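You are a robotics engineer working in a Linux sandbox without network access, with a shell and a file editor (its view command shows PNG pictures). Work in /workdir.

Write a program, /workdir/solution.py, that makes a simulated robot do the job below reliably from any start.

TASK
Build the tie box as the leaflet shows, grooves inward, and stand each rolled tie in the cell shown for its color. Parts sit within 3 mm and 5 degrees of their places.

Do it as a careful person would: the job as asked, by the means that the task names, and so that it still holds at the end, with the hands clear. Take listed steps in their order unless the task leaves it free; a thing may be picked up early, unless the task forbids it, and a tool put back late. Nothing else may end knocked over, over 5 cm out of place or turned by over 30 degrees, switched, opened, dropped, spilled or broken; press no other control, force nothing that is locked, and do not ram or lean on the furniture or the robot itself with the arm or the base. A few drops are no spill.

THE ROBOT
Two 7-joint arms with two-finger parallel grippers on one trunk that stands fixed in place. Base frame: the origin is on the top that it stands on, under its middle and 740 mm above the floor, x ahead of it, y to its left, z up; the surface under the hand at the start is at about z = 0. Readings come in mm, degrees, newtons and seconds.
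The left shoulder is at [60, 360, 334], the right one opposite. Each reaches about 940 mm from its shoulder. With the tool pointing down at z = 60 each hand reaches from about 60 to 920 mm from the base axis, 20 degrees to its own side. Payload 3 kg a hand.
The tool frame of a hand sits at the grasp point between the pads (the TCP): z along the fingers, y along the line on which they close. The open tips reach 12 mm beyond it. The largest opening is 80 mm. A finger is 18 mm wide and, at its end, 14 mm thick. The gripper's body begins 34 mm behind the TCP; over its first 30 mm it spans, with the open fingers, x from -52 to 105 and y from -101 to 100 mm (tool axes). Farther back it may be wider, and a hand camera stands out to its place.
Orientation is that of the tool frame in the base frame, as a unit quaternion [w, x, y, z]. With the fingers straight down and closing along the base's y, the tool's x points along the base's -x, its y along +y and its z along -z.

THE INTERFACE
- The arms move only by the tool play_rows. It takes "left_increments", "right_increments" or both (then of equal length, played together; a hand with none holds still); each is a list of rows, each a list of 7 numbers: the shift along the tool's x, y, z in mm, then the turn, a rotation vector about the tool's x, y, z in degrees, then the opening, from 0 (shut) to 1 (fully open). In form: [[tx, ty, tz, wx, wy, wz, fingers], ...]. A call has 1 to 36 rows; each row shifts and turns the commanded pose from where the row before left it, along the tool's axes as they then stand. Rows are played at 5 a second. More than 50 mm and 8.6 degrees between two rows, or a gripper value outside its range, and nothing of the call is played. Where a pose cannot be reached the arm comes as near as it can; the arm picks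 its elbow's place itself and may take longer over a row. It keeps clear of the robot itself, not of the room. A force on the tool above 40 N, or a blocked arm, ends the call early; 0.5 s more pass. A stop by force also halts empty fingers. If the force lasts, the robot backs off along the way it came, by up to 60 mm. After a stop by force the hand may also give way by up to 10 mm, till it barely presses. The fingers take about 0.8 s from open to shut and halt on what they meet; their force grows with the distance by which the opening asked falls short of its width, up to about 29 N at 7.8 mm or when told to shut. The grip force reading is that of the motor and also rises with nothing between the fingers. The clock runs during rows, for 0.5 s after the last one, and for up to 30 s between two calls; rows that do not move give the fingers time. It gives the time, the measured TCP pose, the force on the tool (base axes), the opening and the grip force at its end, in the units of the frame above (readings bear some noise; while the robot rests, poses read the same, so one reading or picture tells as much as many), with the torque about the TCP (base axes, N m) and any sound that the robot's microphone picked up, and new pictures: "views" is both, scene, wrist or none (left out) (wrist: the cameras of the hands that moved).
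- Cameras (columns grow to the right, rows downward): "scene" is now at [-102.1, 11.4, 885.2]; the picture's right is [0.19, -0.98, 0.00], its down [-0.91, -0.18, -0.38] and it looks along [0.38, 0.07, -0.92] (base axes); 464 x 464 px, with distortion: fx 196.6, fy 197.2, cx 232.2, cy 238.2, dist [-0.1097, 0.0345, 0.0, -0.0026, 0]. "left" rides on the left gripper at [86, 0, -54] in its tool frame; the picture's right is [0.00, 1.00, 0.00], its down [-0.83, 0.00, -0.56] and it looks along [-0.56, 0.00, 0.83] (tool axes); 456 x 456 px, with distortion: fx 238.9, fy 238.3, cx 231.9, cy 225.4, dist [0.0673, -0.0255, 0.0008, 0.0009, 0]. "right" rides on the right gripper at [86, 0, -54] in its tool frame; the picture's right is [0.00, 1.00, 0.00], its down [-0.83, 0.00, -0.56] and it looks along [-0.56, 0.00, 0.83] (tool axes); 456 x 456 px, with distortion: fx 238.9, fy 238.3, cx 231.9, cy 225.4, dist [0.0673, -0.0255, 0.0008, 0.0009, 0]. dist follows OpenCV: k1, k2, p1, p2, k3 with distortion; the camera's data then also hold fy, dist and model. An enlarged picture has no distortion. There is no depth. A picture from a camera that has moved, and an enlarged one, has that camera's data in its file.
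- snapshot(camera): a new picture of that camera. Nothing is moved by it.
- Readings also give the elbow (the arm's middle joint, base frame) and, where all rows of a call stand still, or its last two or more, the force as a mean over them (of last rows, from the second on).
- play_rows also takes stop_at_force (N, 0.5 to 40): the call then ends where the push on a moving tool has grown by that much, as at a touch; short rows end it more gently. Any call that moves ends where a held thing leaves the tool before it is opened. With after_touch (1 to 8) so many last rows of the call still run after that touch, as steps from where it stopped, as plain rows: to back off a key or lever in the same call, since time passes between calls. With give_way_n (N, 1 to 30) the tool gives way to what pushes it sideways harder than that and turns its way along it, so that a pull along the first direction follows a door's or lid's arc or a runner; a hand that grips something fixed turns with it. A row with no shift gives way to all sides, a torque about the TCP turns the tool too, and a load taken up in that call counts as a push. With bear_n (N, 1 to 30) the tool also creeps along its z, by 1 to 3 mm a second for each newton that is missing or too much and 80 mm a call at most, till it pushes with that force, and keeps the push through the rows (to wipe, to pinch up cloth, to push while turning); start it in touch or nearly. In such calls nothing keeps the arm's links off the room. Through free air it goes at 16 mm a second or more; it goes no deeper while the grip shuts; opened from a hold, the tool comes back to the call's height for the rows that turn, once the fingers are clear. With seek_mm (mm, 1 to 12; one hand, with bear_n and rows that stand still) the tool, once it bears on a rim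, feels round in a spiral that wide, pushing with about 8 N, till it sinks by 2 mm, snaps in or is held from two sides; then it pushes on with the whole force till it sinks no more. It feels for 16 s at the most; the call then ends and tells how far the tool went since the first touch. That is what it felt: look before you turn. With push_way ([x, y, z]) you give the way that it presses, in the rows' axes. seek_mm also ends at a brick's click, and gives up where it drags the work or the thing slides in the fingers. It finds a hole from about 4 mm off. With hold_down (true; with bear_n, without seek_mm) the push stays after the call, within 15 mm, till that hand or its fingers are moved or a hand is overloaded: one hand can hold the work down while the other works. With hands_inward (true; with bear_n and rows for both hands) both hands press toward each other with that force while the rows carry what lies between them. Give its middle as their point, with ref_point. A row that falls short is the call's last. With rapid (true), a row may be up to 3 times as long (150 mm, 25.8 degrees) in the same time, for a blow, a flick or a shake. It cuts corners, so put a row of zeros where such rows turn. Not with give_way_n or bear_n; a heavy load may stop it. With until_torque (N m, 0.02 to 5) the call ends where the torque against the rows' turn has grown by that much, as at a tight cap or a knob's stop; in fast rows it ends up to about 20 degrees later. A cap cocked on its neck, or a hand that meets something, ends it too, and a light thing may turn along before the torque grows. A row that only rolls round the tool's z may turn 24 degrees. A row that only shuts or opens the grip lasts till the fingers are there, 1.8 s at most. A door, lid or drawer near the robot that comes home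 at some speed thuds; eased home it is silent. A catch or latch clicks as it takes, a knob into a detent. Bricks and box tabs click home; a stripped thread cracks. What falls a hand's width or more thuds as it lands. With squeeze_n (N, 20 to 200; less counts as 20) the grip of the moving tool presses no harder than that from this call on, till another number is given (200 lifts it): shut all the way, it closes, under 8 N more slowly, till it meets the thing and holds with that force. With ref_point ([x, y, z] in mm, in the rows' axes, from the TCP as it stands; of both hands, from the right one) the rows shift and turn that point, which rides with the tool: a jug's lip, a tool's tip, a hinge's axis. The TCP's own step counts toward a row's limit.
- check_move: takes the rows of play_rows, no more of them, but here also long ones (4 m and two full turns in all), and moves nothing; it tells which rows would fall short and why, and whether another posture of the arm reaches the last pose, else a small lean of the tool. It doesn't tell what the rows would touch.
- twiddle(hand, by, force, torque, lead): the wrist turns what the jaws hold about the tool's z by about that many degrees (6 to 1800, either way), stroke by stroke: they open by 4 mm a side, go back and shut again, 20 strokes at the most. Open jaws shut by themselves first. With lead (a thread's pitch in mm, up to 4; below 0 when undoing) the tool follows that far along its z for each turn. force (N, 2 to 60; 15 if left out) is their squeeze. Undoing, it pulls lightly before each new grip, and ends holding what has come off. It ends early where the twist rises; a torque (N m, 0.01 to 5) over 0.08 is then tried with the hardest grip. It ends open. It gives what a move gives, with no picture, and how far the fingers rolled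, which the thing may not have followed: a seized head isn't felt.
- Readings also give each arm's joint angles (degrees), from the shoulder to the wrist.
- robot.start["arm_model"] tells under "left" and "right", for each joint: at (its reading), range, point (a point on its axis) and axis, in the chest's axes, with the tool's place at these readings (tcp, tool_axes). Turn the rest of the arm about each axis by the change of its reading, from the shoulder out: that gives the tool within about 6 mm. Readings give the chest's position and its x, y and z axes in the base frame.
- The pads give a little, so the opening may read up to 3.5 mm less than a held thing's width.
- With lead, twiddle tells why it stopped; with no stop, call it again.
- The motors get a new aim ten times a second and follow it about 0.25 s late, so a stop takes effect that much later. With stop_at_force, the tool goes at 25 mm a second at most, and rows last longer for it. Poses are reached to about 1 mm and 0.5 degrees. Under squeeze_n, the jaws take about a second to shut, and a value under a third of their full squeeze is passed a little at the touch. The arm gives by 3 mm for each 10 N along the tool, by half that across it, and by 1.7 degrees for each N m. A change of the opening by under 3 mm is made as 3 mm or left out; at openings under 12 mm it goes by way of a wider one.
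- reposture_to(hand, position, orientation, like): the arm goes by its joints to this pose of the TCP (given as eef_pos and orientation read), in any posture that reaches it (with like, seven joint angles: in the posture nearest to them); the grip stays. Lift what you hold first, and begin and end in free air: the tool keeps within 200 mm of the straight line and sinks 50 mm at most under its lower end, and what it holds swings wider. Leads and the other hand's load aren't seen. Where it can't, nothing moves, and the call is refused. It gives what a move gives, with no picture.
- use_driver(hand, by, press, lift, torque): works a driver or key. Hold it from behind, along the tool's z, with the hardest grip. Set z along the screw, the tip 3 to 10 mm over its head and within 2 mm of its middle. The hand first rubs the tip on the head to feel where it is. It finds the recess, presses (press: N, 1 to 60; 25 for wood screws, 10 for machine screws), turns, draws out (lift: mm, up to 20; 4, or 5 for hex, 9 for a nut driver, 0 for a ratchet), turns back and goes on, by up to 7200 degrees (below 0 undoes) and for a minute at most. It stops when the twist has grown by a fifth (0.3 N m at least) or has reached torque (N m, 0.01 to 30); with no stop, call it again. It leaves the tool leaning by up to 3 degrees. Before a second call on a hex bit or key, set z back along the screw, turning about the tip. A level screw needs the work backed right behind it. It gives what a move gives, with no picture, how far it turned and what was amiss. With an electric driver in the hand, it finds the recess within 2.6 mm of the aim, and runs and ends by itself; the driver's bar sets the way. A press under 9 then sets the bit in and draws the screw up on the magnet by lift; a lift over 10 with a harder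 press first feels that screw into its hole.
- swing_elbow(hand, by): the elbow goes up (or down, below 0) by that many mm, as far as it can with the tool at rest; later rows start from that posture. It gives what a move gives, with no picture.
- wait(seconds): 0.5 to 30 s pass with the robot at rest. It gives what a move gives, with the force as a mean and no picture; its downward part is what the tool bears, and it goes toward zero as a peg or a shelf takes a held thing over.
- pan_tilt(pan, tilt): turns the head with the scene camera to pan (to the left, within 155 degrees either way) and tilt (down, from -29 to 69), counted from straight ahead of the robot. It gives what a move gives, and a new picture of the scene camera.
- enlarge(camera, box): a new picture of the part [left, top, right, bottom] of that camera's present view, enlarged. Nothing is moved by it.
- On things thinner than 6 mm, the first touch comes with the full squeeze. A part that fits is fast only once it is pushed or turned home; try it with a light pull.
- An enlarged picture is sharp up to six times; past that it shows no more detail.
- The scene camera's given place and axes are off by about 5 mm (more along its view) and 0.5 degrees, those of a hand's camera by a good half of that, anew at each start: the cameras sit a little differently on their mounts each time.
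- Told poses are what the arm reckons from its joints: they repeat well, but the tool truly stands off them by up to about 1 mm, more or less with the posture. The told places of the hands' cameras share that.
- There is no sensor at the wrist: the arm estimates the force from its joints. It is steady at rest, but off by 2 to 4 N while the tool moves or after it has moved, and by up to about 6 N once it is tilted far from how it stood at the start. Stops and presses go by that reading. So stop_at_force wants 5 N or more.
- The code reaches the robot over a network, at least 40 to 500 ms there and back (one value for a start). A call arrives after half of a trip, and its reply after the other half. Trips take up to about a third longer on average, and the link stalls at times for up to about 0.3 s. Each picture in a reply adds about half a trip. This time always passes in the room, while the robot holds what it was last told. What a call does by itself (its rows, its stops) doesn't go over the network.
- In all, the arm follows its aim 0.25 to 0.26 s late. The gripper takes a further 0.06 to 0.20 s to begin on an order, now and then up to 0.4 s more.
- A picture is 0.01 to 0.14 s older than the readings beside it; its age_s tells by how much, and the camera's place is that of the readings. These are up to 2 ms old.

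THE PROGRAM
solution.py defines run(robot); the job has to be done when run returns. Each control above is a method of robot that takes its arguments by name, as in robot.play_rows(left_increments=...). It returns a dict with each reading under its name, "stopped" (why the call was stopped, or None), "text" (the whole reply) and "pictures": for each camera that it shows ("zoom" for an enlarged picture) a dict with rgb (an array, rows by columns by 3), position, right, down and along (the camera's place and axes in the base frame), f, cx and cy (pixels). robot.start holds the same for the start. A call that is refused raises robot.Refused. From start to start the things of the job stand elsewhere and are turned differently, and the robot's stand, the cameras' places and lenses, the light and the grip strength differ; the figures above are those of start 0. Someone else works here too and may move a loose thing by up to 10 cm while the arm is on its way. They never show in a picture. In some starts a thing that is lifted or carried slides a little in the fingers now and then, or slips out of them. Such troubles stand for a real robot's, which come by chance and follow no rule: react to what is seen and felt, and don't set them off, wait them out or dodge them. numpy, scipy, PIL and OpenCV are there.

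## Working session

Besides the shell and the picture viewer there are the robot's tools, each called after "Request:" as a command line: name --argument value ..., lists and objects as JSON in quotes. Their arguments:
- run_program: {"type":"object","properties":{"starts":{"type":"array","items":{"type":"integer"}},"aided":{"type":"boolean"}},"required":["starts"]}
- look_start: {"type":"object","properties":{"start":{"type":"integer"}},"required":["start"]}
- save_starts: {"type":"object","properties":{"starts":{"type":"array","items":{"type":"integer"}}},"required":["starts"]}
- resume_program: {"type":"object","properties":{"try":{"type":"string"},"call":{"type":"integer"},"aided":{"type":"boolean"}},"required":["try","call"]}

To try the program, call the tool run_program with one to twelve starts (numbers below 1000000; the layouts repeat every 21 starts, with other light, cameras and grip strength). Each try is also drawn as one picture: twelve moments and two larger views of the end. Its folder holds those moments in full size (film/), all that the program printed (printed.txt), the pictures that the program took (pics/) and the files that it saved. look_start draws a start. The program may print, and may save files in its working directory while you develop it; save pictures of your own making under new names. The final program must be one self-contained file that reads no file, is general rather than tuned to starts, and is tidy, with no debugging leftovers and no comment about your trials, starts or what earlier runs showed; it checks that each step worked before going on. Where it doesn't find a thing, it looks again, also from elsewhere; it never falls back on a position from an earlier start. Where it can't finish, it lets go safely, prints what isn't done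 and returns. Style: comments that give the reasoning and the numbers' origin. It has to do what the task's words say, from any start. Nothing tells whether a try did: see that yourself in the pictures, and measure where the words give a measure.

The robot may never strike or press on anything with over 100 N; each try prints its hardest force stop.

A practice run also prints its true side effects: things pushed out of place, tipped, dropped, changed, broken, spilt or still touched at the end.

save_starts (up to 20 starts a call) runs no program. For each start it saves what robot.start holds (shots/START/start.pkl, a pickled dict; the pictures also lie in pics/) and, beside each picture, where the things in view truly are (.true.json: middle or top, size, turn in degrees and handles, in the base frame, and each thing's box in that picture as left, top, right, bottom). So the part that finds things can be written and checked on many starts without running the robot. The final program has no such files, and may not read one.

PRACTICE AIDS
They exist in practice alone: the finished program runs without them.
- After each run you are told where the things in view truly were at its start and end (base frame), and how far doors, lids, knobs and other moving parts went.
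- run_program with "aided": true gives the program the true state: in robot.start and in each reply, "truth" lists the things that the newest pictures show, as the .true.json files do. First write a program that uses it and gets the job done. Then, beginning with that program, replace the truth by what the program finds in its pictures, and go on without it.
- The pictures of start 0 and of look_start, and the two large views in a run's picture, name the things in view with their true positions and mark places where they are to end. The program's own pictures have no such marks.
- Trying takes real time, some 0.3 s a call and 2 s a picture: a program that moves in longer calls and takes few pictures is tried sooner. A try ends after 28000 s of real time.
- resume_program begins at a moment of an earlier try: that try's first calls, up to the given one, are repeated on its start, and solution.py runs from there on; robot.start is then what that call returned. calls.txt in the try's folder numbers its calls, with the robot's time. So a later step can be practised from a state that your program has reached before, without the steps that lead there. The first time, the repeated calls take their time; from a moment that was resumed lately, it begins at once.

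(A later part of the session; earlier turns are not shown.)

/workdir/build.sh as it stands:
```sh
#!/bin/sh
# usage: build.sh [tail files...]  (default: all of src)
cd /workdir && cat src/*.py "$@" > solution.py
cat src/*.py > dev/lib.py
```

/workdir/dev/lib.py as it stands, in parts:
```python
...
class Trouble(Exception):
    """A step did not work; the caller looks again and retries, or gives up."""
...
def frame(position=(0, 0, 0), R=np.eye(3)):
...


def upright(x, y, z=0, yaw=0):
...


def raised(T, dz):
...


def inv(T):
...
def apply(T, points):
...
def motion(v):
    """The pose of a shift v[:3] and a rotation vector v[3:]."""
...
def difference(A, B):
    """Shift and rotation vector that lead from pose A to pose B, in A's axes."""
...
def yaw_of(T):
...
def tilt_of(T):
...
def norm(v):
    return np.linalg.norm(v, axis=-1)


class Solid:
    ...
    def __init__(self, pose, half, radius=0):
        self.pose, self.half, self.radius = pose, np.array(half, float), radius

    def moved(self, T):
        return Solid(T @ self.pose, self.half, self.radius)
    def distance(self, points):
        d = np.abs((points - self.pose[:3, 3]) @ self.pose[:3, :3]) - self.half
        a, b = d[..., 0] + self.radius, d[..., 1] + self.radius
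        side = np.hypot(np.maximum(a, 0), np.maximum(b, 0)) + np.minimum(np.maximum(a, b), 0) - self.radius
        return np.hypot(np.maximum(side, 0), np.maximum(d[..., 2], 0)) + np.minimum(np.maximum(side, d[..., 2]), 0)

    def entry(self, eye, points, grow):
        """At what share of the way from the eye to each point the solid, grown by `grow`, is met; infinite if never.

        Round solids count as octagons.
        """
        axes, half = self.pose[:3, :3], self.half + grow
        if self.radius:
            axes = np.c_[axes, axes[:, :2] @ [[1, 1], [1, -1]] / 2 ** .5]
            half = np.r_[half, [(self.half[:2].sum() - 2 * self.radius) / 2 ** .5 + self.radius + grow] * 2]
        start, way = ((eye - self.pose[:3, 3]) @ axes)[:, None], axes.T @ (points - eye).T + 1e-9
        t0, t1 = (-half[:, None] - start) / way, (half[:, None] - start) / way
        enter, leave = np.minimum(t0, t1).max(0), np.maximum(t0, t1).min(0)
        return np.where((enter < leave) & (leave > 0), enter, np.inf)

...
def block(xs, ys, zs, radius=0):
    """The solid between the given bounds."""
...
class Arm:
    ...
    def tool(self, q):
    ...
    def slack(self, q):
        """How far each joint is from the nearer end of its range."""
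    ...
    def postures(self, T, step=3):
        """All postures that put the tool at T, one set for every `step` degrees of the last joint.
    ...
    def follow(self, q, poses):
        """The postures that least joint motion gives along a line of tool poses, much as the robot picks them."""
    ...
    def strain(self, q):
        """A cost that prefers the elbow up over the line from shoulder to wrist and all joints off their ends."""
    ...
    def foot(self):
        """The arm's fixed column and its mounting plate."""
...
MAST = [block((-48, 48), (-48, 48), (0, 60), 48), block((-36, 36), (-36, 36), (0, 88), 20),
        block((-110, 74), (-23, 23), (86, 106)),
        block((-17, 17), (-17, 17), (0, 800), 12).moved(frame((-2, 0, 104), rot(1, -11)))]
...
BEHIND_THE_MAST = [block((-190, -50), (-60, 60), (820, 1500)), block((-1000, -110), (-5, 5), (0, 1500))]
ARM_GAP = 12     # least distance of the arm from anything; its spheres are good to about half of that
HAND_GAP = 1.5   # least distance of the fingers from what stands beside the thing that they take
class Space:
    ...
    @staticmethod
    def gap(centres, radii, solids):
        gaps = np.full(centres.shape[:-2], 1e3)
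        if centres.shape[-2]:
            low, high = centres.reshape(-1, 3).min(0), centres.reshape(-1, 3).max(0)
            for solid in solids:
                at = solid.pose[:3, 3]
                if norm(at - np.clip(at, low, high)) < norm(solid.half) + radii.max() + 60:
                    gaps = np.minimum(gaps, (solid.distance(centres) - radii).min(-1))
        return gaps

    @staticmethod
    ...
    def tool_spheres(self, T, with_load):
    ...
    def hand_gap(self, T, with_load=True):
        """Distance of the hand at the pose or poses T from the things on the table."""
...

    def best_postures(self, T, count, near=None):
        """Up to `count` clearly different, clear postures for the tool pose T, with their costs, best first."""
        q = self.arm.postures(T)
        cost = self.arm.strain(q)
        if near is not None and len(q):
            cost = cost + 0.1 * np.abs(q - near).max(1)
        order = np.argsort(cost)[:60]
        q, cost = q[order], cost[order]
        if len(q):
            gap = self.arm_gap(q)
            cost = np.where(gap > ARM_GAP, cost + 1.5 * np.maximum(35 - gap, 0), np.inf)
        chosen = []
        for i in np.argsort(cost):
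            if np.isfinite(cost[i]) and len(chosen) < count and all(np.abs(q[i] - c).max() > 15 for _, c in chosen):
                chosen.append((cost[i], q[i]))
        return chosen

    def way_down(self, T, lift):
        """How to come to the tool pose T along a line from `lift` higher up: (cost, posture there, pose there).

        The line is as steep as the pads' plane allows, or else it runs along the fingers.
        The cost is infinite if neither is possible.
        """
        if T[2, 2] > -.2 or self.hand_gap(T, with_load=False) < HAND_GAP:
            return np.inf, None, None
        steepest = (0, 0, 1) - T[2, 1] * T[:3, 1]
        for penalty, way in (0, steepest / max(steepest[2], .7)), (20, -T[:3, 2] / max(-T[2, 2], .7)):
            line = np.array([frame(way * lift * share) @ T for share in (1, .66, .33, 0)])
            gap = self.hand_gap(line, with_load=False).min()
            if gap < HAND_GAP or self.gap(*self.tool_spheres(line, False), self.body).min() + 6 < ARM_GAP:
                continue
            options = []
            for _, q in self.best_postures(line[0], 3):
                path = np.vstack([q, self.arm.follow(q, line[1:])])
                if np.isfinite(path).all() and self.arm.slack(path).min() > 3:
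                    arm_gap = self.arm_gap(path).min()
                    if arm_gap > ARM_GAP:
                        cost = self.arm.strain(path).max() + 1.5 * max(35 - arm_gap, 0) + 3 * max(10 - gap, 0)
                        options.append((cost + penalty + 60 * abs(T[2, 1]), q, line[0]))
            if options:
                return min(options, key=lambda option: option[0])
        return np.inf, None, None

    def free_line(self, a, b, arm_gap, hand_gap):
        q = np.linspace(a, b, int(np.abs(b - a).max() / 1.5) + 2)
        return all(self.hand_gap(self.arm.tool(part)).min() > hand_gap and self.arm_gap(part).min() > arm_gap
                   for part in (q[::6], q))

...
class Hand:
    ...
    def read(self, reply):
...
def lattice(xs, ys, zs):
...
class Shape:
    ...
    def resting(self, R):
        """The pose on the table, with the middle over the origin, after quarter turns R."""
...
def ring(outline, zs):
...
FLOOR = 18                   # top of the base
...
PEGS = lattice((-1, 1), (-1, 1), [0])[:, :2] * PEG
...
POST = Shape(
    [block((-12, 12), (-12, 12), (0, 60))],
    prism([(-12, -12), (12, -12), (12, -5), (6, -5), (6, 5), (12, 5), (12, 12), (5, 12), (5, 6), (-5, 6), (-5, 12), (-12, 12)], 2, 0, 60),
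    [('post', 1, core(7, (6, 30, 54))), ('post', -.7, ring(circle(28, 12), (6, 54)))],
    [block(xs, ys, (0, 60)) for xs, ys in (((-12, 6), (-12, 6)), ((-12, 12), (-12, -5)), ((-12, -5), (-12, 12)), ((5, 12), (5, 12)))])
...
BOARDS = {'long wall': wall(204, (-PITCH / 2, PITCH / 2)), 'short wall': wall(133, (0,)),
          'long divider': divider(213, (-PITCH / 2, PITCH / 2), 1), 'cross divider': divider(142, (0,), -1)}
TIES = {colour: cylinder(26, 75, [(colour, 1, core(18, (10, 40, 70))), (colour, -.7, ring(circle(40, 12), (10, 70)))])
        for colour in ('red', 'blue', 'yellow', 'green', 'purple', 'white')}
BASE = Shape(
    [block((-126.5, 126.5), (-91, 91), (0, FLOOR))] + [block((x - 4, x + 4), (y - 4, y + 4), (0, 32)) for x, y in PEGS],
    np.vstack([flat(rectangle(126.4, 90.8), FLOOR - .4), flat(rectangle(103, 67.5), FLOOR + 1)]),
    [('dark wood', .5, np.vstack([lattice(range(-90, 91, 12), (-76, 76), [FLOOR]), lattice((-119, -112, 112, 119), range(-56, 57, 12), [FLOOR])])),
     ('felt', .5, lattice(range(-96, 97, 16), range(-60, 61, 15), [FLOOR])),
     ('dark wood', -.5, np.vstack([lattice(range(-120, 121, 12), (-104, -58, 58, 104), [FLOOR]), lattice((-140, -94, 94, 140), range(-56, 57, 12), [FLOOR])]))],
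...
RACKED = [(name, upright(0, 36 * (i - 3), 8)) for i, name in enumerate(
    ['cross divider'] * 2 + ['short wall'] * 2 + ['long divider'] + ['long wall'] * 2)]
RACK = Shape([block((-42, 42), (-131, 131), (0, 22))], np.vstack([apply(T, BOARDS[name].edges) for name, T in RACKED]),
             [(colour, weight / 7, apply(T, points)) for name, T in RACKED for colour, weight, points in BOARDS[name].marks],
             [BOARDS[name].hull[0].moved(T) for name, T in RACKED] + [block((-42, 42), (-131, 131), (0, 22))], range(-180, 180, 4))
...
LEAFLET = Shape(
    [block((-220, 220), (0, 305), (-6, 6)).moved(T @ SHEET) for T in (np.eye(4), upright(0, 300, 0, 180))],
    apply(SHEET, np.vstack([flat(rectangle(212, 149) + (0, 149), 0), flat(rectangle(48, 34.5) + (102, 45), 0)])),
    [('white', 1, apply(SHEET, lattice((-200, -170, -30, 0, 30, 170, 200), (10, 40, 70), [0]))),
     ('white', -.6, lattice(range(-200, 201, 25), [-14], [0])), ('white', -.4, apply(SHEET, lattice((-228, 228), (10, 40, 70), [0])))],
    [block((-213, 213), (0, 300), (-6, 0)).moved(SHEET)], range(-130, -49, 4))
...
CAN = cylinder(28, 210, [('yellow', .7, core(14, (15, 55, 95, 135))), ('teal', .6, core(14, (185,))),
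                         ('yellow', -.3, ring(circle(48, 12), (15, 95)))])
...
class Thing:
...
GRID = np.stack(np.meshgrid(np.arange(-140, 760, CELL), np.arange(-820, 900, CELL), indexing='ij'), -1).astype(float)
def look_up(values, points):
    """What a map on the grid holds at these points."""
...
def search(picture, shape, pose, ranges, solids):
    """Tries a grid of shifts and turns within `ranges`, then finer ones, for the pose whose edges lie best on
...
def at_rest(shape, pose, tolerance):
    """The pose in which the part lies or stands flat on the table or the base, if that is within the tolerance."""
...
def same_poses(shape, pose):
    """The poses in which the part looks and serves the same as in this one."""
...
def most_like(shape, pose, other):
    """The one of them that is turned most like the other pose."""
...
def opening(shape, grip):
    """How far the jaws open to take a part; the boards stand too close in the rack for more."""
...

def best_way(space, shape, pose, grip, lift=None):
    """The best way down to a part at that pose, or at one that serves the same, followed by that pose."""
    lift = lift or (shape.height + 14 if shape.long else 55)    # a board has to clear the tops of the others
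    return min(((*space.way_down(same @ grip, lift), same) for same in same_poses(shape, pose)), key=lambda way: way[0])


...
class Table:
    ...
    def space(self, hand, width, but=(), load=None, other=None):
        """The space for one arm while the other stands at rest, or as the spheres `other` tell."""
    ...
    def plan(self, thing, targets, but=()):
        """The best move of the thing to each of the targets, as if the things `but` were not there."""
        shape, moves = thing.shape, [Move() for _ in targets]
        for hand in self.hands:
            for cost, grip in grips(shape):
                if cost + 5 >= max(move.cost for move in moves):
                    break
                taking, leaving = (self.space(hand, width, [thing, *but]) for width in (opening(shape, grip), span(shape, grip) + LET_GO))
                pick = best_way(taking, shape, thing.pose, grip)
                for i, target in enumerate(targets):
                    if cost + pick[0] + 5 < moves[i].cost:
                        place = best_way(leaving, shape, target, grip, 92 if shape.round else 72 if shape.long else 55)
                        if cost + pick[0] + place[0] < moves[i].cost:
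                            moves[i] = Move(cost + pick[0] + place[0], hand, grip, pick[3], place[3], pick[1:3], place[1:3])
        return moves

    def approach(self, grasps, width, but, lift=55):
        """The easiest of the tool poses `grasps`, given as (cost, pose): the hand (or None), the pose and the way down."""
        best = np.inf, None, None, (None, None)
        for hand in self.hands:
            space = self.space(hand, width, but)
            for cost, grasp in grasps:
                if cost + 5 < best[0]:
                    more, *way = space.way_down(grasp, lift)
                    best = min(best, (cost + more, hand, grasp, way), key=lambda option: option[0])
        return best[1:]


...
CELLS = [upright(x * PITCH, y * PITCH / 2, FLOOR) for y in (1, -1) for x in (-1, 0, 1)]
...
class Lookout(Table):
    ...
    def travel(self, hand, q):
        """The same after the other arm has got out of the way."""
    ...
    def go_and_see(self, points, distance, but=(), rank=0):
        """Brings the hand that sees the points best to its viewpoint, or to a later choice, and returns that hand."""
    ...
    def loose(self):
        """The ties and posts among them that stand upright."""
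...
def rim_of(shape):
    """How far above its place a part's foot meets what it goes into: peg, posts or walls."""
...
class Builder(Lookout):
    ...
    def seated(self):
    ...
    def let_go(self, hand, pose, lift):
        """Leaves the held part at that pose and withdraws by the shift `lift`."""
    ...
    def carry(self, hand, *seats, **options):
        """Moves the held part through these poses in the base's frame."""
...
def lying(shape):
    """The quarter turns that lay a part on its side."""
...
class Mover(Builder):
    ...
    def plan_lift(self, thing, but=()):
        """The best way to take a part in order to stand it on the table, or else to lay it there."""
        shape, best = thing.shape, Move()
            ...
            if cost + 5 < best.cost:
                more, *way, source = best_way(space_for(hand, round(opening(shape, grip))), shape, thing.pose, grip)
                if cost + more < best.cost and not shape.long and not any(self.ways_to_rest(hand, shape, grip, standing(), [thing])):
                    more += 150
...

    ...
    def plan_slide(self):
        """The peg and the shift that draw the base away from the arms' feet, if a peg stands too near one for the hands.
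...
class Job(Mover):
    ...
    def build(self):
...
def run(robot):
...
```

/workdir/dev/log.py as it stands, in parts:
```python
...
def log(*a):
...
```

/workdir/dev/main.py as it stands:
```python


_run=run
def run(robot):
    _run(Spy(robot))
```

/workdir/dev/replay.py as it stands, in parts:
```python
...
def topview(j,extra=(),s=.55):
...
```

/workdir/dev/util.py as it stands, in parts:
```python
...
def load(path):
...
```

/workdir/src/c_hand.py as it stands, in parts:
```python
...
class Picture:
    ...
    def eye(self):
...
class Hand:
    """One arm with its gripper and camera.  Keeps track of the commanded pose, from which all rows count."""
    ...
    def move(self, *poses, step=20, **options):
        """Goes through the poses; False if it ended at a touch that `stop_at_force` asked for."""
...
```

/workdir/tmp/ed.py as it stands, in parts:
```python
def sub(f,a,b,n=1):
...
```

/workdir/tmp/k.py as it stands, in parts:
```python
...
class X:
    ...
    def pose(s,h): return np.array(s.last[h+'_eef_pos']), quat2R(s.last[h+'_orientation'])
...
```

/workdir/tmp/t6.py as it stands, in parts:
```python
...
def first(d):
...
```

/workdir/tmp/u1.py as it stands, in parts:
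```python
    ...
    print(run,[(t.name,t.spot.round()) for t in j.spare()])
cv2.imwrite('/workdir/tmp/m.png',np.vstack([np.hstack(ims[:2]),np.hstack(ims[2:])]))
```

```bash
cd /workdir && sed -n 735,812p runs/030_start25/log.txt | grep -vE 'pic |seat|locate' | cut -c1-190; ls runs/030_start25 runs/030_start25/film
```

```text
#484 t820 rep l [333. 286. 155.] [ 30. -13.  -3. 162. -29.  57. -26.]  
#485 t822 rep l [323. 283. 155.] [ 30. -16.  -0. 165. -31.  55.  18.] OFF 2.6 
  anyhow 0.88 2812 
FALLEN cross divider 1.31 (array([309.01, 372.06,  17.1 ]), array([-0.16,  0.98,  0.15]), np.float64(170.42316207920982))
#488 t834 rep l [348. 159. 234.] [ 40. -14.  -1. 148.  -8.  67. -17.]  
  box 0.91 5688 [-0.13  0.1  -0.09 -0.11 -0.01 -0.01] z -0.09 tilt 0.11
SNAP 490 advance
===== set aside cross divider None
===== shove cross divider ('left', array([398.78, 356.91,  36.75]), array([-59.16,   9.98,   0.  ]))
#491 t844 rows l 2 [348.9 158.9 233.8] F [-0.5 -0.3 -2.8] T [ 0.08 -0.03  0.09] w 0.0 left joints allow a turn about the tool's z of: [200.0, -140.0] 
#492 t846 rep l [420. 204. 187.] [ 30.  -6.  -5. 147.  -5.  52.  14.] OFF 3.8 
#493 t848 rep l [439. 280. 140.] [ 35.  -3. -24. 154.  -3.  35.  47.] OFF 3.5 
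#494 t850 rep l [399. 357.  92.] [ 27.  -1. -27. 167.  -2.  14.  83.] OFF 5.0 
#496 t852 rows l 1 [398.7 357.   91.9] F [ 0.8 -1.6  1.1] T [0.22 0.06 0.  ] w 0.0 left joints allow a turn about the tool's z of: [290.0, -30.0] 
#497 t856 rows l 3 [398.9 357.   34.2] F [-0.6 -2.4  1.6] T [ 0.22  0.02 -0.01] w 0.0 left joints allow a turn about the tool's z of: [340.0, -90.0] 
#498 t859 rows l 4 [333.7 368.   34.5] F [-0.3 -2.9  0. ] T [ 0.36 -0.07 -0.05] w 0.0 left joints allow a turn about the tool's z of: [270.0, -90.0] 
  shoved [-65.2  11.    0.3] [-0.3 -2.9  0. ] False
#499 t863 rows l 4 [333.9 367.9  89.9] F [-0.4 -0.5 -2.9] T [ 0.1  -0.05 -0.16] w 0.0 left joints allow a turn about the tool's z of: [250.0, -90.0] 
SNAP 499 advance
#500 t866 rep l [274. 352. 136.] [ 120.   43. -110.  169.   46.   71.    3.]  
#501 t868 rep l [286. 336. 179.] [ 119.   35. -109.  157.   25.   83.  -19.] OFF 2.1 
#502 t870 rep l [380. 305. 222.] [ 81.  -3. -65. 137. -11.  88.  -8.]  
#505 t874 rep l [380. 461. 222.] [ 45.   4. -67. 134.   8.  89.   4.] OFF 2.9 
FALLEN? cross divider [243.81 383.06] 1.43 [266.39 375.33] tilt 89
#508 t882 rep l [322. 445. 143.] [  2.  -9. -28. 159.  11.  59. -29.]  
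#511 t886 rep l [336. 320. 143.] [ 22.  -7.  -7. 157. -14.  61. -60.] OFF 5.4 
#514 t890 rep l [331. 314. 146.] [ 39.  -9. -22. 159. -20.  61. -12.]  
#515 t893 rep l [322. 305. 143.] [ 54. -12. -35. 161. -26.  61.  36.] OFF 3.4 
  anyhow 0.90 2724 
FALLEN cross divider 1.44 (array([265.82, 375.63,   2.5 ]), array([ 0.,  1., -0.]), np.float64(169.0875594530236))
===== set aside cross divider None
===== shove cross divider None
===== shove cross divider None
TROUBLE Traceback (most recent call last):
  File "solution.py", line 2417, in advance
    self.clear_away(astray[0], self.base.pose @ places[0] if astray[0].name == name else None)
    ~~~~~~~~~~~~~~~^^^^^^^^^^^^^^^^^^^^^^^^^^^^^^^^^^^^^^^^^^^^^^^^^^^^^^^^^^^^^^^^^^^^^^^^^^^
  File "solution.py", line 2303, in clear_away
    raise Trouble(f'cannot reach the {part.name}')
<run_path>.Trouble: cannot reach the cross divider

SNAP 517 free_hands
#520 t910 rows l 2 [321.6 305.2 142.9] F [ 0.3 -0.8  0.6] T [0.1  0.06 0.  ] w 13.0 left joints allow a turn about the tool's z of: [270.0, -80.0] 
#521 t913 rep l [371. 181. 234.] [ 34. -12.  -4. 145.  -1.  68.   1.]  
  box 0.91 5320 [ 0.18 -0.14 -0.39 -0.08 -0.02 -0.  ] z -0.39 tilt 0.08
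SNAP 523 advance
===== set aside cross divider None
===== shove cross divider None
===== shove cross divider None
runs/030_start25:
calls.txt
film
film.png
log.txt
pics
printed.txt
snaps.pkl
solution.py
states.pkl

runs/030_start25/film:
00_0s.png
01_36s.png
02_74s.png
03_114s.png
04_163s.png
05_225s.png
06_349s.png
07_483s.png
08_632s.png
09_740s.png
10_866s.png
11_970s.png
```

```bash
cd /workdir && cat > dev/dry.py <<'E'
"""Offline dry run of the planning with perfect sight: python dev/dry.py DROP_P SEED layouts.."""
import sys,time,pickle,builtins,traceback; sys.path.insert(0,'/workdir/dev')
OUT=[]
builtins.log=lambda *a: OUT.append(' '.join(map(str,a)))
builtins.traceback=traceback
from util import *; from truth import *; import lib; from lib import *
lib.print=lambda *a: OUT.append(' '.join(map(str,a)))
L=pickle.load(open('/workdir/dev/layouts.pkl','rb'))
class Rb:
    class Refused(Exception): pass
    start=start(0)
def hmove(self,*poses,step=20,**o):
    line,at=[],self.pose
    for g in poses:
        v=difference(at,g); n=int(max(norm(v[:3])/25,norm(v[3:])/8))+1; line+=[at@motion(v*i/n) for i in range(1,n+1)]; at=g
    path=self.arm.follow(self.q,line); self.posture=None
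    if not np.isfinite(path).all() or self.arm.slack(path).min()<-4:
        self.arm.refused=np.vstack([self.arm.refused,self.q]); raise Trouble('cannot go there (dry)')
    self.q=path[-1]; self.pose=self.aim=poses[-1]; return True
def hgrip(self,o): self.opening=float(np.clip(o,13,80)) if o else 0; self.width=self.opening
def hrep(self,q,depth=0):
    j=self.job; a=self.q; self.q=np.array(q); self.pose=self.aim=self.arm.tool(self.q); self.posture=None; j.travelled+=np.abs(a-q).max()
    if self.held and self.doomed:
        self.doomed-=1
        if not self.doomed:
            self.q=a+(q-a)*j.rnd.random(); self.pose=self.aim=self.arm.tool(self.q); j.drop(self); raise Trouble('left the tool')
_hold=Hand.hold
def hhold(self,thing,pose,span):
    _hold(self,thing,pose,span); self.width=span; r=self.job.rnd; self.doomed=int(r.choice([1,1,1,2,2,3])) if r.random()<self.job.p else 0
Hand.move,Hand.grip,Hand.reposture,Hand.hold=hmove,hgrip,hrep,hhold
Hand.settle=lambda s:None; Hand.trim=lambda s,x:None
lib.fit=lambda pics,shape,pose,*a,**k:(pose,1,1000)
class Dry(Job):
    def __init__(s,n,p=0,seed=0):
        super().__init__(Rb()); s.p,s.rnd,s.lost,s.travelled=p,np.random.default_rng(1000*seed+n),[],0
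        for h in s.hands: h.job,h.doomed,h.q=s,0,h.rest; h.pose=h.aim=h.arm.tool(h.q); h.posture=h.rest
        for name,T in L[n]['things']:
            if seed: T=frame((*s.rnd.normal(0,1.5,2),0))@T
            if name=='can' and T[0,3]<500: continue
            t=Thing({'post':'corner post','can':'spray can'}.get(name,name+' tie'*(name in TIES)),dict(leaflet=LEAFLET,can=CAN,base=BASE,rack=RACK,post=POST,**TIES)[name],T); s.things.append(t)
            if name in('leaflet','base','rack'): setattr(s,name,t)
            if name=='rack': s.things+=[Thing(m,BOARDS[m],T@U) for m,U in RACKED]
        back,right=L[n]['back']-10,L[n]['right']
        s.on_table=((GRID>(back-810,right))&(GRID<(back,right+1400))).all(-1); s.bare=s.on_table
        s.room=[block((back,2000),(-2000,2000),(-100,1500)),block((-900,2000),(-2000,right-170),(-100,1500))]+BEHIND_THE_MAST
        s.steps+=[(c+' tie',[T]) for c,T in zip(('green','purple','white','red','blue','yellow'),CELLS)]
        if seed:
            t=s.loose()[s.rnd.integers(len(s.loose()))]; s.things.remove(t); t.pose=s.scatter(t.shape,t.spot,np.eye(3),60,5); s.things.append(t)
    def scatter(s,shape,spot,R,spread,margin=0,yaw=None):
        inner=lattice(*[np.linspace(1-h,h-1,int(h/4)+2) for h in shape.half]); inner=apply(shape.middle,inner); inner=inner[shape.hull[0].distance(inner)<0]
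        solids=s.solids()+MAST+s.hands[0].arm.foot()+s.hands[1].arm.foot()+s.room
        for k in range(3000):
            T=upright(*(spot+s.rnd.normal(0,spread+k/20,2)),0,s.rnd.uniform(0,360) if yaw is None else yaw+s.rnd.normal(0,15+k/30))@shape.resting(R); P=apply(T,inner)
            if min(x.distance(P).min() for x in solids)>margin and look_up(s.on_table.astype(float),P).min()>.5: return T
    def drop(s,h):
        t=h.held; h.width=0; at=h.pose@h.in_hand; r=s.rnd.random(); ly=lying(t.shape)
        R=np.eye(3) if r<(.5 if t.shape.round else .25) else ly[s.rnd.integers(len(ly))]
        t.pose=s.scatter(t.shape,(at@t.shape.middle)[:2,3],R,15 if t.shape.long else 25,yaw=yaw_of(at) if t.shape.long else None); s.lost.append(t)
        log('LANDS',t.name,t.spot,'tilt %.0f yaw %.0f'%(tilt_of(t.pose),yaw_of(t.pose)))
    def shoot(s,*a): pass
    def take_stock(s,*a): pass
    confirm=find_rack=find_load=find_box=review=lambda s,*a:True
    def inspect(s): s.go_and_see(apply(s.base.pose,ring(PEGS,(FLOOR,72))),270,[s.base]+s.seated())
    def tidy(s): s.inspect()
    def forget(s,t):
        s.things.remove(t); s.lost.append(t); T=at_rest(t.shape,t.pose,np.inf)
    def follow_leads(s):
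        s.things+=s.lost; s.lost=[]
    search_table=follow_leads
    def close_on(s,hand,above,grasp,width): hand.move(above); hand.move(grasp); hand.opening=0; hand.width=width; return True
    def insert(s,hand,move,place):
        t,shape=hand.held,hand.held.shape; s.travel(hand,move.place[0]); place=most_like(shape,place,inv(s.base.pose)@move.target)
        s.carry(hand,raised(place,rim_of(shape)+10),place); t.place=t.seat=place
        s.let_go(hand,s.base.pose@place,(move.place[1]-move.target@move.grip)[:3,3]); return True
if __name__=='__main__':
    p,seed=float(sys.argv[1]),int(sys.argv[2])
    for n in map(int,sys.argv[3:]):
        OUT.clear(); j=Dry(n,p,seed); t0=time.time()
        try: j.build(); res='ok'
        except Trouble as e: res='FAIL '+str(e)+' | '+[l for l in OUT if 'again' in l or '=====' in l][-1][:90]
        open(f'/workdir/tmp/dry/{p}_{seed}_{n}.txt','w').write('\n'.join(OUT))
        if res!='ok':
            for h in j.hands: h.job=None
            pickle.dump(dict(things=[(t.name,t.pose,t.place,t.seat) for t in j.things],hands=[(h.q,h.width,h.held and h.held.name,h.in_hand,h.arm.refused) for h in j.hands]),open(f'/workdir/tmp/dry/{p}_{seed}_{n}.pkl','wb'))
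        c=lambda w:sum(w in l for l in OUT)
        costs=[int(m[1]) for l in OUT if (m:=re.search(r'(?:left|right) (\d+) lean',l))]
        print(n,res,'| drops',c('LANDS'),'aside',c('= set aside'),'slide',c('= slide'),'shove',c('= shove'),'trouble',c('again')-c('LANDS'),'costs>90',[x for x in costs if x>90],f'{time.time()-t0:.0f}s',flush=True)
E
mkdir -p tmp/dry; ./build.sh dev/log.py dev/main.py; export OMP_NUM_THREADS=1; (timeout 570 python dev/dry.py 0 0 0 1 2 3 4 5 6 7 8 9 > tmp/d0.txt 2>&1 &  timeout 570 python dev/dry.py 0 0 10 11 12 13 14 15 16 17 18 19 > tmp/d1.txt 2>&1; wait); cat tmp/d0.txt tmp/d1.txt | cut -c1-250
```

```text
0 ok | drops 0 aside 2 slide 1 shove 0 trouble 0 costs>90 [] 103s
1 ok | drops 0 aside 4 slide 1 shove 0 trouble 0 costs>90 [120] 140s
2 FAIL a step keeps failing | cannot go there (dry); looking again | drops 0 aside 2 slide 1 shove 0 trouble 7 costs>90 [120] 65s
3 ok | drops 0 aside 2 slide 0 shove 0 trouble 0 costs>90 [91, 120] 92s
4 ok | drops 0 aside 2 slide 0 shove 0 trouble 0 costs>90 [] 104s
Traceback (most recent call last):
  File "/workdir/dev/dry.py", line 79, in <module>
    try: j.build(); res='ok'
         ~~~~~~~^^
  File "/workdir/dev/lib.py", line 2482, in build
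    raise Trouble('no part has gone in for a long time')
lib.Trouble: no part has gone in for a long time

During handling of the above exception, another exception occurred:

Traceback (most recent call last):
  File "/workdir/dev/dry.py", line 80, in <module>
    except Trouble as e: res='FAIL '+str(e)+' | '+[l for l in OUT if 'again' in l or '=====' in l][-1][:90]
                                                  ~~~~~~~~~~~~~~~~~~~~~~~~~~~~~~~~~~~~~~~~~~~~~~~~^^^^
IndexError: list index out of range
10 ok | drops 0 aside 2 slide 1 shove 0 trouble 0 costs>90 [] 94s
Traceback (most recent call last):
  File "/workdir/dev/dry.py", line 79, in <module>
    try: j.build(); res='ok'
         ~~~~~~~^^
  File "/workdir/dev/lib.py", line 2482, in build
    raise Trouble('no part has gone in for a long time')
lib.Trouble: no part has gone in for a long time

During handling of the above exception, another exception occurred:

Traceback (most recent call last):
  File "/workdir/dev/dry.py", line 80, in <module>
    except Trouble as e: res='FAIL '+str(e)+' | '+[l for l in OUT if 'again' in l or '=====' in l][-1][:90]
                                                  ~~~~~~~~~~~~~~~~~~~~~~~~~~~~~~~~~~~~~~~~~~~~~~~~^^^^
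IndexError: list index out of range
```

```bash
cd /workdir && python - <<'E'
import pickle,collections
L=pickle.load(open('dev/layouts.pkl','rb'))
for s in L:
    c=collections.Counter(n for n,_ in L[s]['things'])
    m=[n for n in ('red','blue','yellow','green','purple','white') if c[n]!=1]+['post']*(4-c['post'])
    if m: print(s,m)
E
tail -12 tmp/dry/0.0_0_2.txt | cut -c1-200; grep ===== tmp/dry/0.0_0_2.txt | tail -12; cat > tmp/u2.py <<'E'
import sys; sys.path.insert(0,'/workdir/dev')
from dry import *
import cProfile,pstats
j=Dry(4); cProfile.run('j.build()','/tmp/prof'); pstats.Stats('/tmp/prof').sort_stats('cumtime').print_stats(28)
E
OMP_NUM_THREADS=1 python tmp/u2.py | tail -34 | cut -c1-130
```

```text
5 ['white', 'post']
9 ['post']
11 ['post']
During handling of the above exception, another exception occurred:

Traceback (most recent call last):
  File "/workdir/dev/lib.py", line 2454, in free_hands
    hand.move(hand.pose @ frame((0, 0, -min(lift, 60))), stop_at_force=15)
    ~~~~~~~~~^^^^^^^^^^^^^^^^^^^^^^^^^^^^^^^^^^^^^^^^^^^^^^^^^^^^^^^^^^^^^
  File "/workdir/dev/dry.py", line 18, in hmove
    self.arm.refused=np.vstack([self.arm.refused,self.q]); raise Trouble('cannot go there (dry)')
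                                                           ^^^^^^^^^^^^^^^^^^^^^^^^^^^^^^^^^^^^^^
lib.Trouble: cannot go there (dry)

cannot go there (dry); looking again
===== set aside long wall ('left', 60, array([54.,  0., 41.]), array([ 0., -0., -1.]))
===== set down long wall left [ 400. -300.] 119.99999999999999 tilt 0
===== long wall right 16 lean 0 [-16.   0.  40.] [  0. -73.]
===== long wall left 17 lean 0 [16.  0. 40.] [ 0. 73.]
===== set aside short wall ('left', 102, array([ 0.,  0., 41.]), array([ 0.26, -0.  , -0.97]))
===== set down short wall left [520. 480.] -149.99999999999997 tilt 0
===== short wall left 45 lean 10 [-19.5   0.   40. ] [-108.5    0. ]
===== short wall left 64 lean 10 [19.5  0.  40. ] [108.5   0. ]
===== set down short wall left [580. 520.] 29.999999999999996 tilt 0
===== short wall left 0 lean 0 [19.5  0.  40. ] [108.5   0. ]
===== long divider left 55 lean 30 [20.5  0.  36. ] [0. 0.]
===== cross divider left 120 lean 0 [-27.   0.  36.] [35.5  0. ]
   Ordered by: cumulative time
   List reduced from 355 to 28 due to restriction <28>

   ncalls  tottime  percall  cumtime  percall filename:lineno(function)
        1    0.000    0.000  143.418  143.418 {built-in method builtins.exec}
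        1    0.000    0.000  143.418  143.418 <string>:1(<module>)
        1    0.000    0.000  143.418  143.418 /workdir/dev/lib.py:2477(build)
       21    0.000    0.000  143.417    6.829 /workdir/dev/lib.py:2459(persist)
       20    0.001    0.000  143.378    7.169 /workdir/dev/lib.py:2422(advance)
       19    0.002    0.000  141.082    7.425 /workdir/dev/lib.py:2405(fill)
     8827    0.531    0.000  119.241    0.014 /workdir/dev/lib.py:357(way_down)
10567/5084    0.038    0.000  118.210    0.023 {built-in method builtins.min}
       64    0.117    0.002  117.167    1.831 /workdir/dev/lib.py:1364(plan)
     5945    0.019    0.000  117.125    0.020 /workdir/dev/lib.py:1323(best_way)
    14644    0.045    0.000  116.903    0.008 /workdir/dev/lib.py:1326(<genexpr>)
    85176    7.390    0.000   65.749    0.001 /workdir/dev/lib.py:298(gap)
    19536    0.801    0.000   63.843    0.003 /workdir/dev/lib.py:323(arm_gap)
        2    0.000    0.000   38.083   19.042 /workdir/dev/lib.py:2313(clear_away)
        2    0.000    0.000   38.083   19.042 /workdir/dev/lib.py:2296(set_aside)
    14551    7.389    0.001   37.229    0.003 /workdir/dev/lib.py:234(follow)
     8166    0.696    0.000   35.012    0.004 /workdir/dev/lib.py:340(best_postures)
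        2    0.000    0.000   33.784   16.892 /workdir/dev/lib.py:2159(set_down)
       24    0.000    0.000   29.674    1.236 /workdir/dev/lib.py:2172(<lambda>)
       24    0.001    0.000   29.674    1.236 /workdir/dev/lib.py:2161(cost_of_going_on)
   626319   22.609    0.000   22.609    0.000 /workdir/dev/lib.py:93(distance)
  3225788    2.811    0.000   21.874    0.000 /workdir/dev/lib.py:80(norm)
    18900    0.043    0.000   18.933    0.001 /workdir/dev/lib.py:319(hand_gap)
   211507    5.482    0.000   17.836    0.000 /workdir/dev/lib.py:179(chain)
   162843    2.293    0.000   15.817    0.000 /workdir/dev/lib.py:187(tool)
  6668116   14.633    0.000   14.633    0.000 {method 'reduce' of 'numpy.ufunc' objects}
  1573079   11.437    0.000   12.639    0.000 /workdir/dev/lib.py:23(rot)
```

```bash
cd /workdir && ls -d runs/*_start5 runs/*_start26 runs/*_start11; grep -h "locate corner post.*True\|locate white.*True" runs/030_start30/log.txt | head -5; echo; grep -h "locate corner post.*True" runs/029_start32/log.txt | head -5; echo;  grep -h "locate corner post.*True\|locate white.*True" $(ls -d runs/*_start5 runs/*_start26 2>/dev/null | tail -1)/log.txt | head -8; python - <<'E'
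import pickle
L=pickle.load(open('/workdir/dev/layouts.pkl','rb'))
for s in 5,9,11: print(s,[(n,T[:2,3].round().tolist()) for n,T in L[s]['things'] if n in('post','base')])
E
```

```text
runs/008_start5
runs/009_start11
runs/020_start26
runs/021_start5
runs/022_start26
  locate white tie 0.60 True [ 440.5 -498.5] [ 0.5 -2.5  0. ]
  locate corner post 1.00 True [ 233.4  -121.91] [   1.4    -1.91 -108.37]
  locate corner post 0.97 True [ 347.42 -306.86] [3.42 1.14 0.31]
  locate corner post 0.99 True [ 434.55 -203.51] [ -5.45   0.49 165.59]
  locate corner post 0.95 True [ 176.01 -413.93] [  0.01  -1.93 -86.28]

  locate corner post 0.97 True [125.61 100.6 ] [  1.61   0.6  -76.82]
  locate corner post 0.91 True [187.45  33.  ] [  -0.55   -3.   -145.95]
  locate corner post 0.91 True [442.72  -2.08] [-5.28  1.92 78.76]
  locate corner post 0.89 True [188.01  34.91] [-1.53 -1.27  0.39]
  locate corner post 0.96 True [84.8  -5.42] [  0.8   -1.42 -26.12]

  locate corner post 0.85 True [ 195.48 -294.04] [ -0.52  -2.04 174.58]
  locate corner post 0.85 True [ 356.32 -259.97] [  -3.68    0.03 -168.14]
  locate corner post 0.73 True [ 367.32 -597.7 ] [ -8.68   2.3  128.31]
  locate white tie 0.66 True [ 138.5 -497.5] [6.5 6.5 0. ]
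  locate corner post 0.93 True [ 169.61 -565.77] [ 5.61  6.23 43.6 ]
  locate corner post 0.90 True [ 371.4  -596.01] [ -1.2   -4.25 -74.7 ]
  locate corner post 0.92 True [ 371.43 -595.97] [ 0.06 -0.    0.01]
  locate corner post 0.98 True [ 371.36 -595.04] [ 0.7   0.61 -0.11]
5 [('base', [280.0, -91.0]), ('post', [358.0, -259.0]), ('post', [372.0, -596.0]), ('post', [197.0, -294.0])]
9 [('base', [302.0, 27.0]), ('post', [435.0, -203.0]), ('post', [348.0, -307.0]), ('post', [234.0, -122.0])]
11 [('base', [296.0, 228.0]), ('post', [443.0, 0.0]), ('post', [126.0, 102.0]), ('post', [188.0, 34.0])]
```

```bash
cd /workdir && cat > tmp/e5.py <<'E'
import sys; sys.path[:0]=['tmp','dev']
from ed import sub
import pickle,numpy as np
from lib import upright
L=pickle.load(open('dev/layouts.pkl','rb'))
if not any(n=='white' for n,_ in L[5]['things']):
    L[5]['things']+=[('white',upright(138.5,-497.5)),('post',upright(169.6,-565.8,0,43.6))]; L[9]['things']+=[('post',upright(176,-414,0,-86.3))]; L[11]['things']+=[('post',upright(85,-5.4,0,-26))]
    pickle.dump(L,open('dev/layouts.pkl','wb'))
sub('a','return np.linalg.norm(v, axis=-1)','return np.sqrt(np.square(v).sum(-1))')
sub('a','''        self.pose, self.half, self.radius = pose, np.array(half, float), radius
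''','''        self.pose, self.half, self.radius = pose, np.array(half, float), radius
        self.middle, self.extent = pose[:3, 3], np.abs(pose[:3, :3]) @ self.half    # of an upright box round it
''')
sub('a',"d = np.abs((points - self.pose[:3, 3]) @ self.pose[:3, :3]) - self.half","d = np.abs((points - self.middle) @ self.pose[:3, :3]) - self.half")
sub('a',"((eye - self.pose[:3, 3]) @ axes)","((eye - self.middle) @ axes)")
sub('b','''        if centres.shape[-2]:
            low, high = centres.reshape(-1, 3).min(0), centres.reshape(-1, 3).max(0)
            for solid in solids:
                at = solid.pose[:3, 3]
                if norm(at - np.clip(at, low, high)) < norm(solid.half) + radii.max() + 60:
                    gaps = np.minimum(gaps, (solid.distance(centres) - radii).min(-1))
        return gaps
''','''        low, high = (centres - radii[:, None]).reshape(-1, 3).min(0), (centres + radii[:, None]).reshape(-1, 3).max(0)
        middles, extents = np.array([solid.middle for solid in solids]), np.array([solid.extent for solid in solids])
        for solid in itertools.compress(solids, norm(np.maximum(np.abs(middles - middles.clip(low, high)) - extents, 0)) < 45):
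            gaps = np.minimum(gaps, (solid.distance(centres) - radii).min(-1))
        return gaps
''')
sub('b','''    def gap(centres, radii, solids):
''','''    def gap(centres, radii, solids):
        """The least distance of the spheres from the solids; beyond 45 mm it does not matter."""
''')
sub('b','''    def best_postures(self, T, count, near=None):
        """Up to `count` clearly different, clear postures for the tool pose T, with their costs, best first."""''','''    def best_postures(self, T, count, near=None, limit=np.inf):
        """Up to `count` clearly different, clear postures for the tool pose T, with their costs under `limit`, best first."""''')
sub('b','''        order = np.argsort(cost)[:60]
''','''        order = np.argsort(cost)[:min(np.sum(cost < limit), 60)]
''')
sub('b',"if np.isfinite(cost[i]) and len(chosen) < count","if cost[i] < limit and len(chosen) < count")
a=open('src/b_arm.py').read(); i=a.index('    def way_down'); j=a.index('    def free_line')
a=a[:i]+'''    def way_down(self, T, lift, limit=np.inf):
        """How to come to the tool pose T along a line from `lift` higher up: (cost, posture there, pose there).

        The line is as steep as the pads' plane allows, or else it runs along the fingers.
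        The cost is infinite if neither is possible at less than `limit`.
        """
        best = np.inf, None, None
        if T[2, 2] > -.2 or self.hand_gap(T, with_load=False) < HAND_GAP:
            return best
        steepest = (0, 0, 1) - T[2, 1] * T[:3, 1]
        for penalty, way in (0, steepest / max(steepest[2], .7)), (20, -T[:3, 2] / max(-T[2, 2], .7)):
            line = np.array([frame(way * lift * share) @ T for share in (1, .66, .33, 0)])
            gap = self.hand_gap(line, with_load=False).min()
            penalty += 3 * max(10 - gap, 0) + 60 * abs(T[2, 1])
            if gap < HAND_GAP or penalty > limit or self.gap(*self.tool_spheres(line, False), self.body).min() + 6 < ARM_GAP:
                continue
            for least, q in self.best_postures(line[0], 3, None, limit - penalty):
                path = np.vstack([q, self.arm.follow(q, line[1:])]) if least + penalty < limit else np.nan
                if np.isfinite(path).all() and self.arm.slack(path).min() > 3:
                    arm_gap = self.arm_gap(path).min()
                    cost = self.arm.strain(path).max() + 1.5 * max(35 - arm_gap, 0) + penalty
                    if arm_gap > ARM_GAP and cost < limit:
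                        best, limit = (cost, q, line[0]), cost
            if best[1] is not None or T[2, 2] < -.999:
                break
        return best

'''+a[j:]
open('src/b_arm.py','w').write(a)
sub('f','''def best_way(space, shape, pose, grip, lift=None):''','''def best_way(space, shape, pose, grip, limit, lift=None):''')
sub('f','''    return min(((*space.way_down(same @ grip, lift), same) for same in same_poses(shape, pose)), key=lambda way: way[0])
''','''    best = np.inf, None, None, pose
    for same in same_poses(shape, pose):
        best = min(best, (*space.way_down(same @ grip, lift, min(limit, best[0])), same), key=lambda way: way[0])
    return best
''')
sub('f',"pick = best_way(taking, shape, thing.pose, grip)","pick = best_way(taking, shape, thing.pose, grip, max(move.cost for move in moves) - cost)")
sub('f',"place = best_way(leaving, shape, target, grip, 92 if shape.round else 72 if shape.long else 55)","place = best_way(leaving, shape, target, grip, moves[i].cost - cost - pick[0],\n                                         92 if shape.round else 72 if shape.long else 55)")
sub('f',"more, *way = space.way_down(grasp, lift)","more, *way = space.way_down(grasp, lift, best[0] - cost)")
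sub('i_job',"best_way(space_for(hand, round(opening(shape, grip))), shape, thing.pose, grip)","best_way(space_for(hand, round(opening(shape, grip))), shape, thing.pose, grip, best.cost - cost)")
E
python tmp/e5.py && python - <<'E'
s=open('/workdir/dev/dry.py').read()
s=s.replace("""    if not np.isfinite(path).all() or self.arm.slack(path).min()<-4:
        self.arm.refused=np.vstack([self.arm.refused,self.q]); raise Trouble('cannot go there (dry)')
""","""    if not np.isfinite(path).all() or self.arm.slack(path).min()<0:
        path=[self.q]
        for T in line:
            q=self.arm.postures(T,1); q=q[np.argsort(norm(q-path[-1]))][:1]
            if not len(q) or np.abs(q[0]-path[-1]).max()>35:
                self.q=path[-1]; self.pose=self.aim=self.arm.tool(self.q)
                self.arm.refused=np.vstack([self.arm.refused,self.q]); raise Trouble('cannot go there (dry)')
            path.append(q[0])
""").replace("[l for l in OUT if 'again' in l or '=====' in l][-1][:90]","([''] + [l for l in OUT if 'again' in l or '=====' in l])[-1][:90]")
open('/workdir/dev/dry.py','w').write(s)
E
./build.sh dev/log.py dev/main.py; OMP_NUM_THREADS=1 python tmp/u2.py | tail -32 | cut -c1-130 | awk '{print $1,$2,$4,$6}'
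```

```text
   
ncalls tottime cumtime filename:lineno(function)
1 0.000 47.091 {built-in
1 0.000 47.090 <string>:1(<module>)
1 0.000 47.090 /workdir/dev/lib.py:2482(build)
21 0.000 47.090 /workdir/dev/lib.py:2464(persist)
20 0.001 47.064 /workdir/dev/lib.py:2427(advance)
19 0.002 45.274 /workdir/dev/lib.py:2410(fill)
64 0.153 32.902 /workdir/dev/lib.py:1368(plan)
8827 0.375 29.181 /workdir/dev/lib.py:357(way_down)
5945 0.054 28.620 /workdir/dev/lib.py:1324(best_way)
7587 0.273 13.555 /workdir/dev/lib.py:340(best_postures)
8710 0.350 12.938 /workdir/dev/lib.py:323(arm_gap)
2 0.000 11.424 /workdir/dev/lib.py:2318(clear_away)
2 0.000 11.424 /workdir/dev/lib.py:2301(set_aside)
2 0.000 10.711 /workdir/dev/lib.py:2164(set_down)
53369 1.650 9.903 /workdir/dev/lib.py:299(gap)
3768 1.945 9.709 /workdir/dev/lib.py:235(follow)
25361/21096 0.026 9.107 {built-in
24 0.000 8.768 /workdir/dev/lib.py:2177(<lambda>)
24 0.001 8.768 /workdir/dev/lib.py:2166(cost_of_going_on)
10 0.001 7.250 /workdir/dev/dry.py:69(inspect)
10 0.000 7.248 /workdir/dev/lib.py:1485(go_and_see)
84049 2.211 7.134 /workdir/dev/lib.py:180(chain)
10 0.051 7.107 /workdir/dev/lib.py:1466(viewpoints)
20289 0.045 5.858 /workdir/dev/lib.py:319(hand_gap)
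676241 5.114 5.644 /workdir/dev/lib.py:23(rot)
8432 1.913 5.479 /workdir/dev/lib.py:206(postures)
54970 0.753 5.290 /workdir/dev/lib.py:188(tool)
162240 5.220 5.220 /workdir/dev/lib.py:94(distance)
   
   
```

```bash
cd /workdir && cat > tmp/dry.sh <<'E'
#!/bin/sh
# tmp/dry.sh P SEED : all layouts on two cores
cd /workdir; export OMP_NUM_THREADS=1
python dev/dry.py $1 $2 0 2 4 6 8 10 12 14 16 18 > tmp/d0.txt 2>&1 &
python dev/dry.py $1 $2 1 3 5 7 9 11 13 15 17 19 > tmp/d1.txt 2>&1; wait
cat tmp/d0.txt tmp/d1.txt | sort -n | cut -c1-250
E
chmod +x tmp/dry.sh; tmp/dry.sh 0 0
```

```text
0 ok | drops 0 aside 2 slide 1 shove 0 trouble 0 costs>90 [] 39s
1 ok | drops 0 aside 4 slide 1 shove 0 trouble 0 costs>90 [120] 54s
2 ok | drops 0 aside 2 slide 1 shove 0 trouble 0 costs>90 [120, 113] 38s
3 ok | drops 0 aside 2 slide 0 shove 0 trouble 0 costs>90 [91, 120] 35s
4 ok | drops 0 aside 2 slide 0 shove 0 trouble 0 costs>90 [] 35s
5 ok | drops 0 aside 2 slide 0 shove 0 trouble 0 costs>90 [101] 26s
6 ok | drops 0 aside 2 slide 1 shove 0 trouble 0 costs>90 [] 35s
7 ok | drops 0 aside 2 slide 1 shove 0 trouble 0 costs>90 [120, 144, 102, 103, 107] 48s
8 ok | drops 0 aside 2 slide 1 shove 0 trouble 0 costs>90 [] 37s
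9 FAIL a step keeps failing | no room to put the long wall down; looking again | drops 0 aside 1 slide 0 shove 0 trouble 6 costs>90 [128] 7s
10 ok | drops 0 aside 2 slide 1 shove 0 trouble 0 costs>90 [] 35s
11 ok | drops 0 aside 2 slide 1 shove 0 trouble 0 costs>90 [] 29s
12 ok | drops 0 aside 2 slide 0 shove 0 trouble 0 costs>90 [93] 35s
13 ok | drops 0 aside 2 slide 0 shove 0 trouble 0 costs>90 [] 36s
14 ok | drops 0 aside 2 slide 1 shove 0 trouble 0 costs>90 [96] 49s
15 ok | drops 0 aside 2 slide 1 shove 0 trouble 0 costs>90 [123, 134] 34s
16 FAIL no part has gone in for a long time | ===== set down long wall left [ 280. -200.] 0.0 tilt 0 | drops 0 aside 17 slide 2 shove 0 trouble 0 costs>90 [92] 138s
17 ok | drops 0 aside 2 slide 0 shove 0 trouble 0 costs>90 [99] 31s
18 ok | drops 0 aside 2 slide 0 shove 0 trouble 0 costs>90 [91, 127, 122] 37s
19 ok | drops 0 aside 2 slide 0 shove 0 trouble 0 costs>90 [171] 34s
```

```bash
cd /workdir && cat > tmp/u3.py <<'E'
import sys; sys.path.insert(0,'/workdir/dev')
from dry import *
import replay
ims=[]
for n in range(20):
    j=Dry(n); b0=j.base.solids[0]
    for _ in range(4):
        peg,shift=j.plan_slide()
        if peg is None: break
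        j.base.pose=frame(shift)@j.base.pose
    im=replay.topview(j,[b0],.27); cv2.putText(im,str(n),(5,20),0,.7,(0,0,255),2); ims.append(im)
cv2.imwrite('/workdir/tmp/m.png',np.vstack([np.hstack(ims[i:i+4]) for i in range(0,20,4)]))
E
OMP_NUM_THREADS=1 python tmp/u3.py; for n in 1 2 3 5 7 15 18 19; do echo -n "$n: "; grep -E '=====.* (9[0-9]|1[0-9][0-9]|2[0-9][0-9])[ ,]' tmp/dry/0.0_0_$n.txt | grep -v 'set down' | sed 's/===== //; s/array.*//; s/\[.*\] \[/[/' | tr '\n' ';'; echo; done
```

```text
1: set aside short wall ('left', 109, ;white tie left 120 lean 40 [71.  35.5];
2: set aside short wall ('left', 102, ;cross divider left 120 lean 0 [35.5  0. ];cross divider left 113 lean -10 [-35.5   0. ];
3: set aside short wall ('left', 91, ;cross divider left 91 lean 30 [35.5  0. ];blue tie left 120 lean 50 [  0.  -35.5];
5: corner post left 101 lean -10 [108.5 -73. ];
7: corner post left 120 lean 50 [-108.5  -73. ];short wall left 144 lean 30 [-108.5    0. ];long divider left 102 lean 30 [0. 0.];cross divider left 103 lean 30 [-35.5   0. ];cross divider left 107 lean 30 [35.5  0. ];
15: set aside short wall ('left', 117, ;cross divider left 123 lean 10 [35.5  0. ];cross divider left 134 lean -10 [-35.5   0. ];
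18: corner post left 91 lean 50 [108.5  73. ];set aside short wall ('left', 106, ;cross divider left 127 lean 0 [35.5  0. ];cross divider left 122 lean 0 [-35.5   0. ];
19: corner post right 171 lean 50 [-108.5  -73. ];
```

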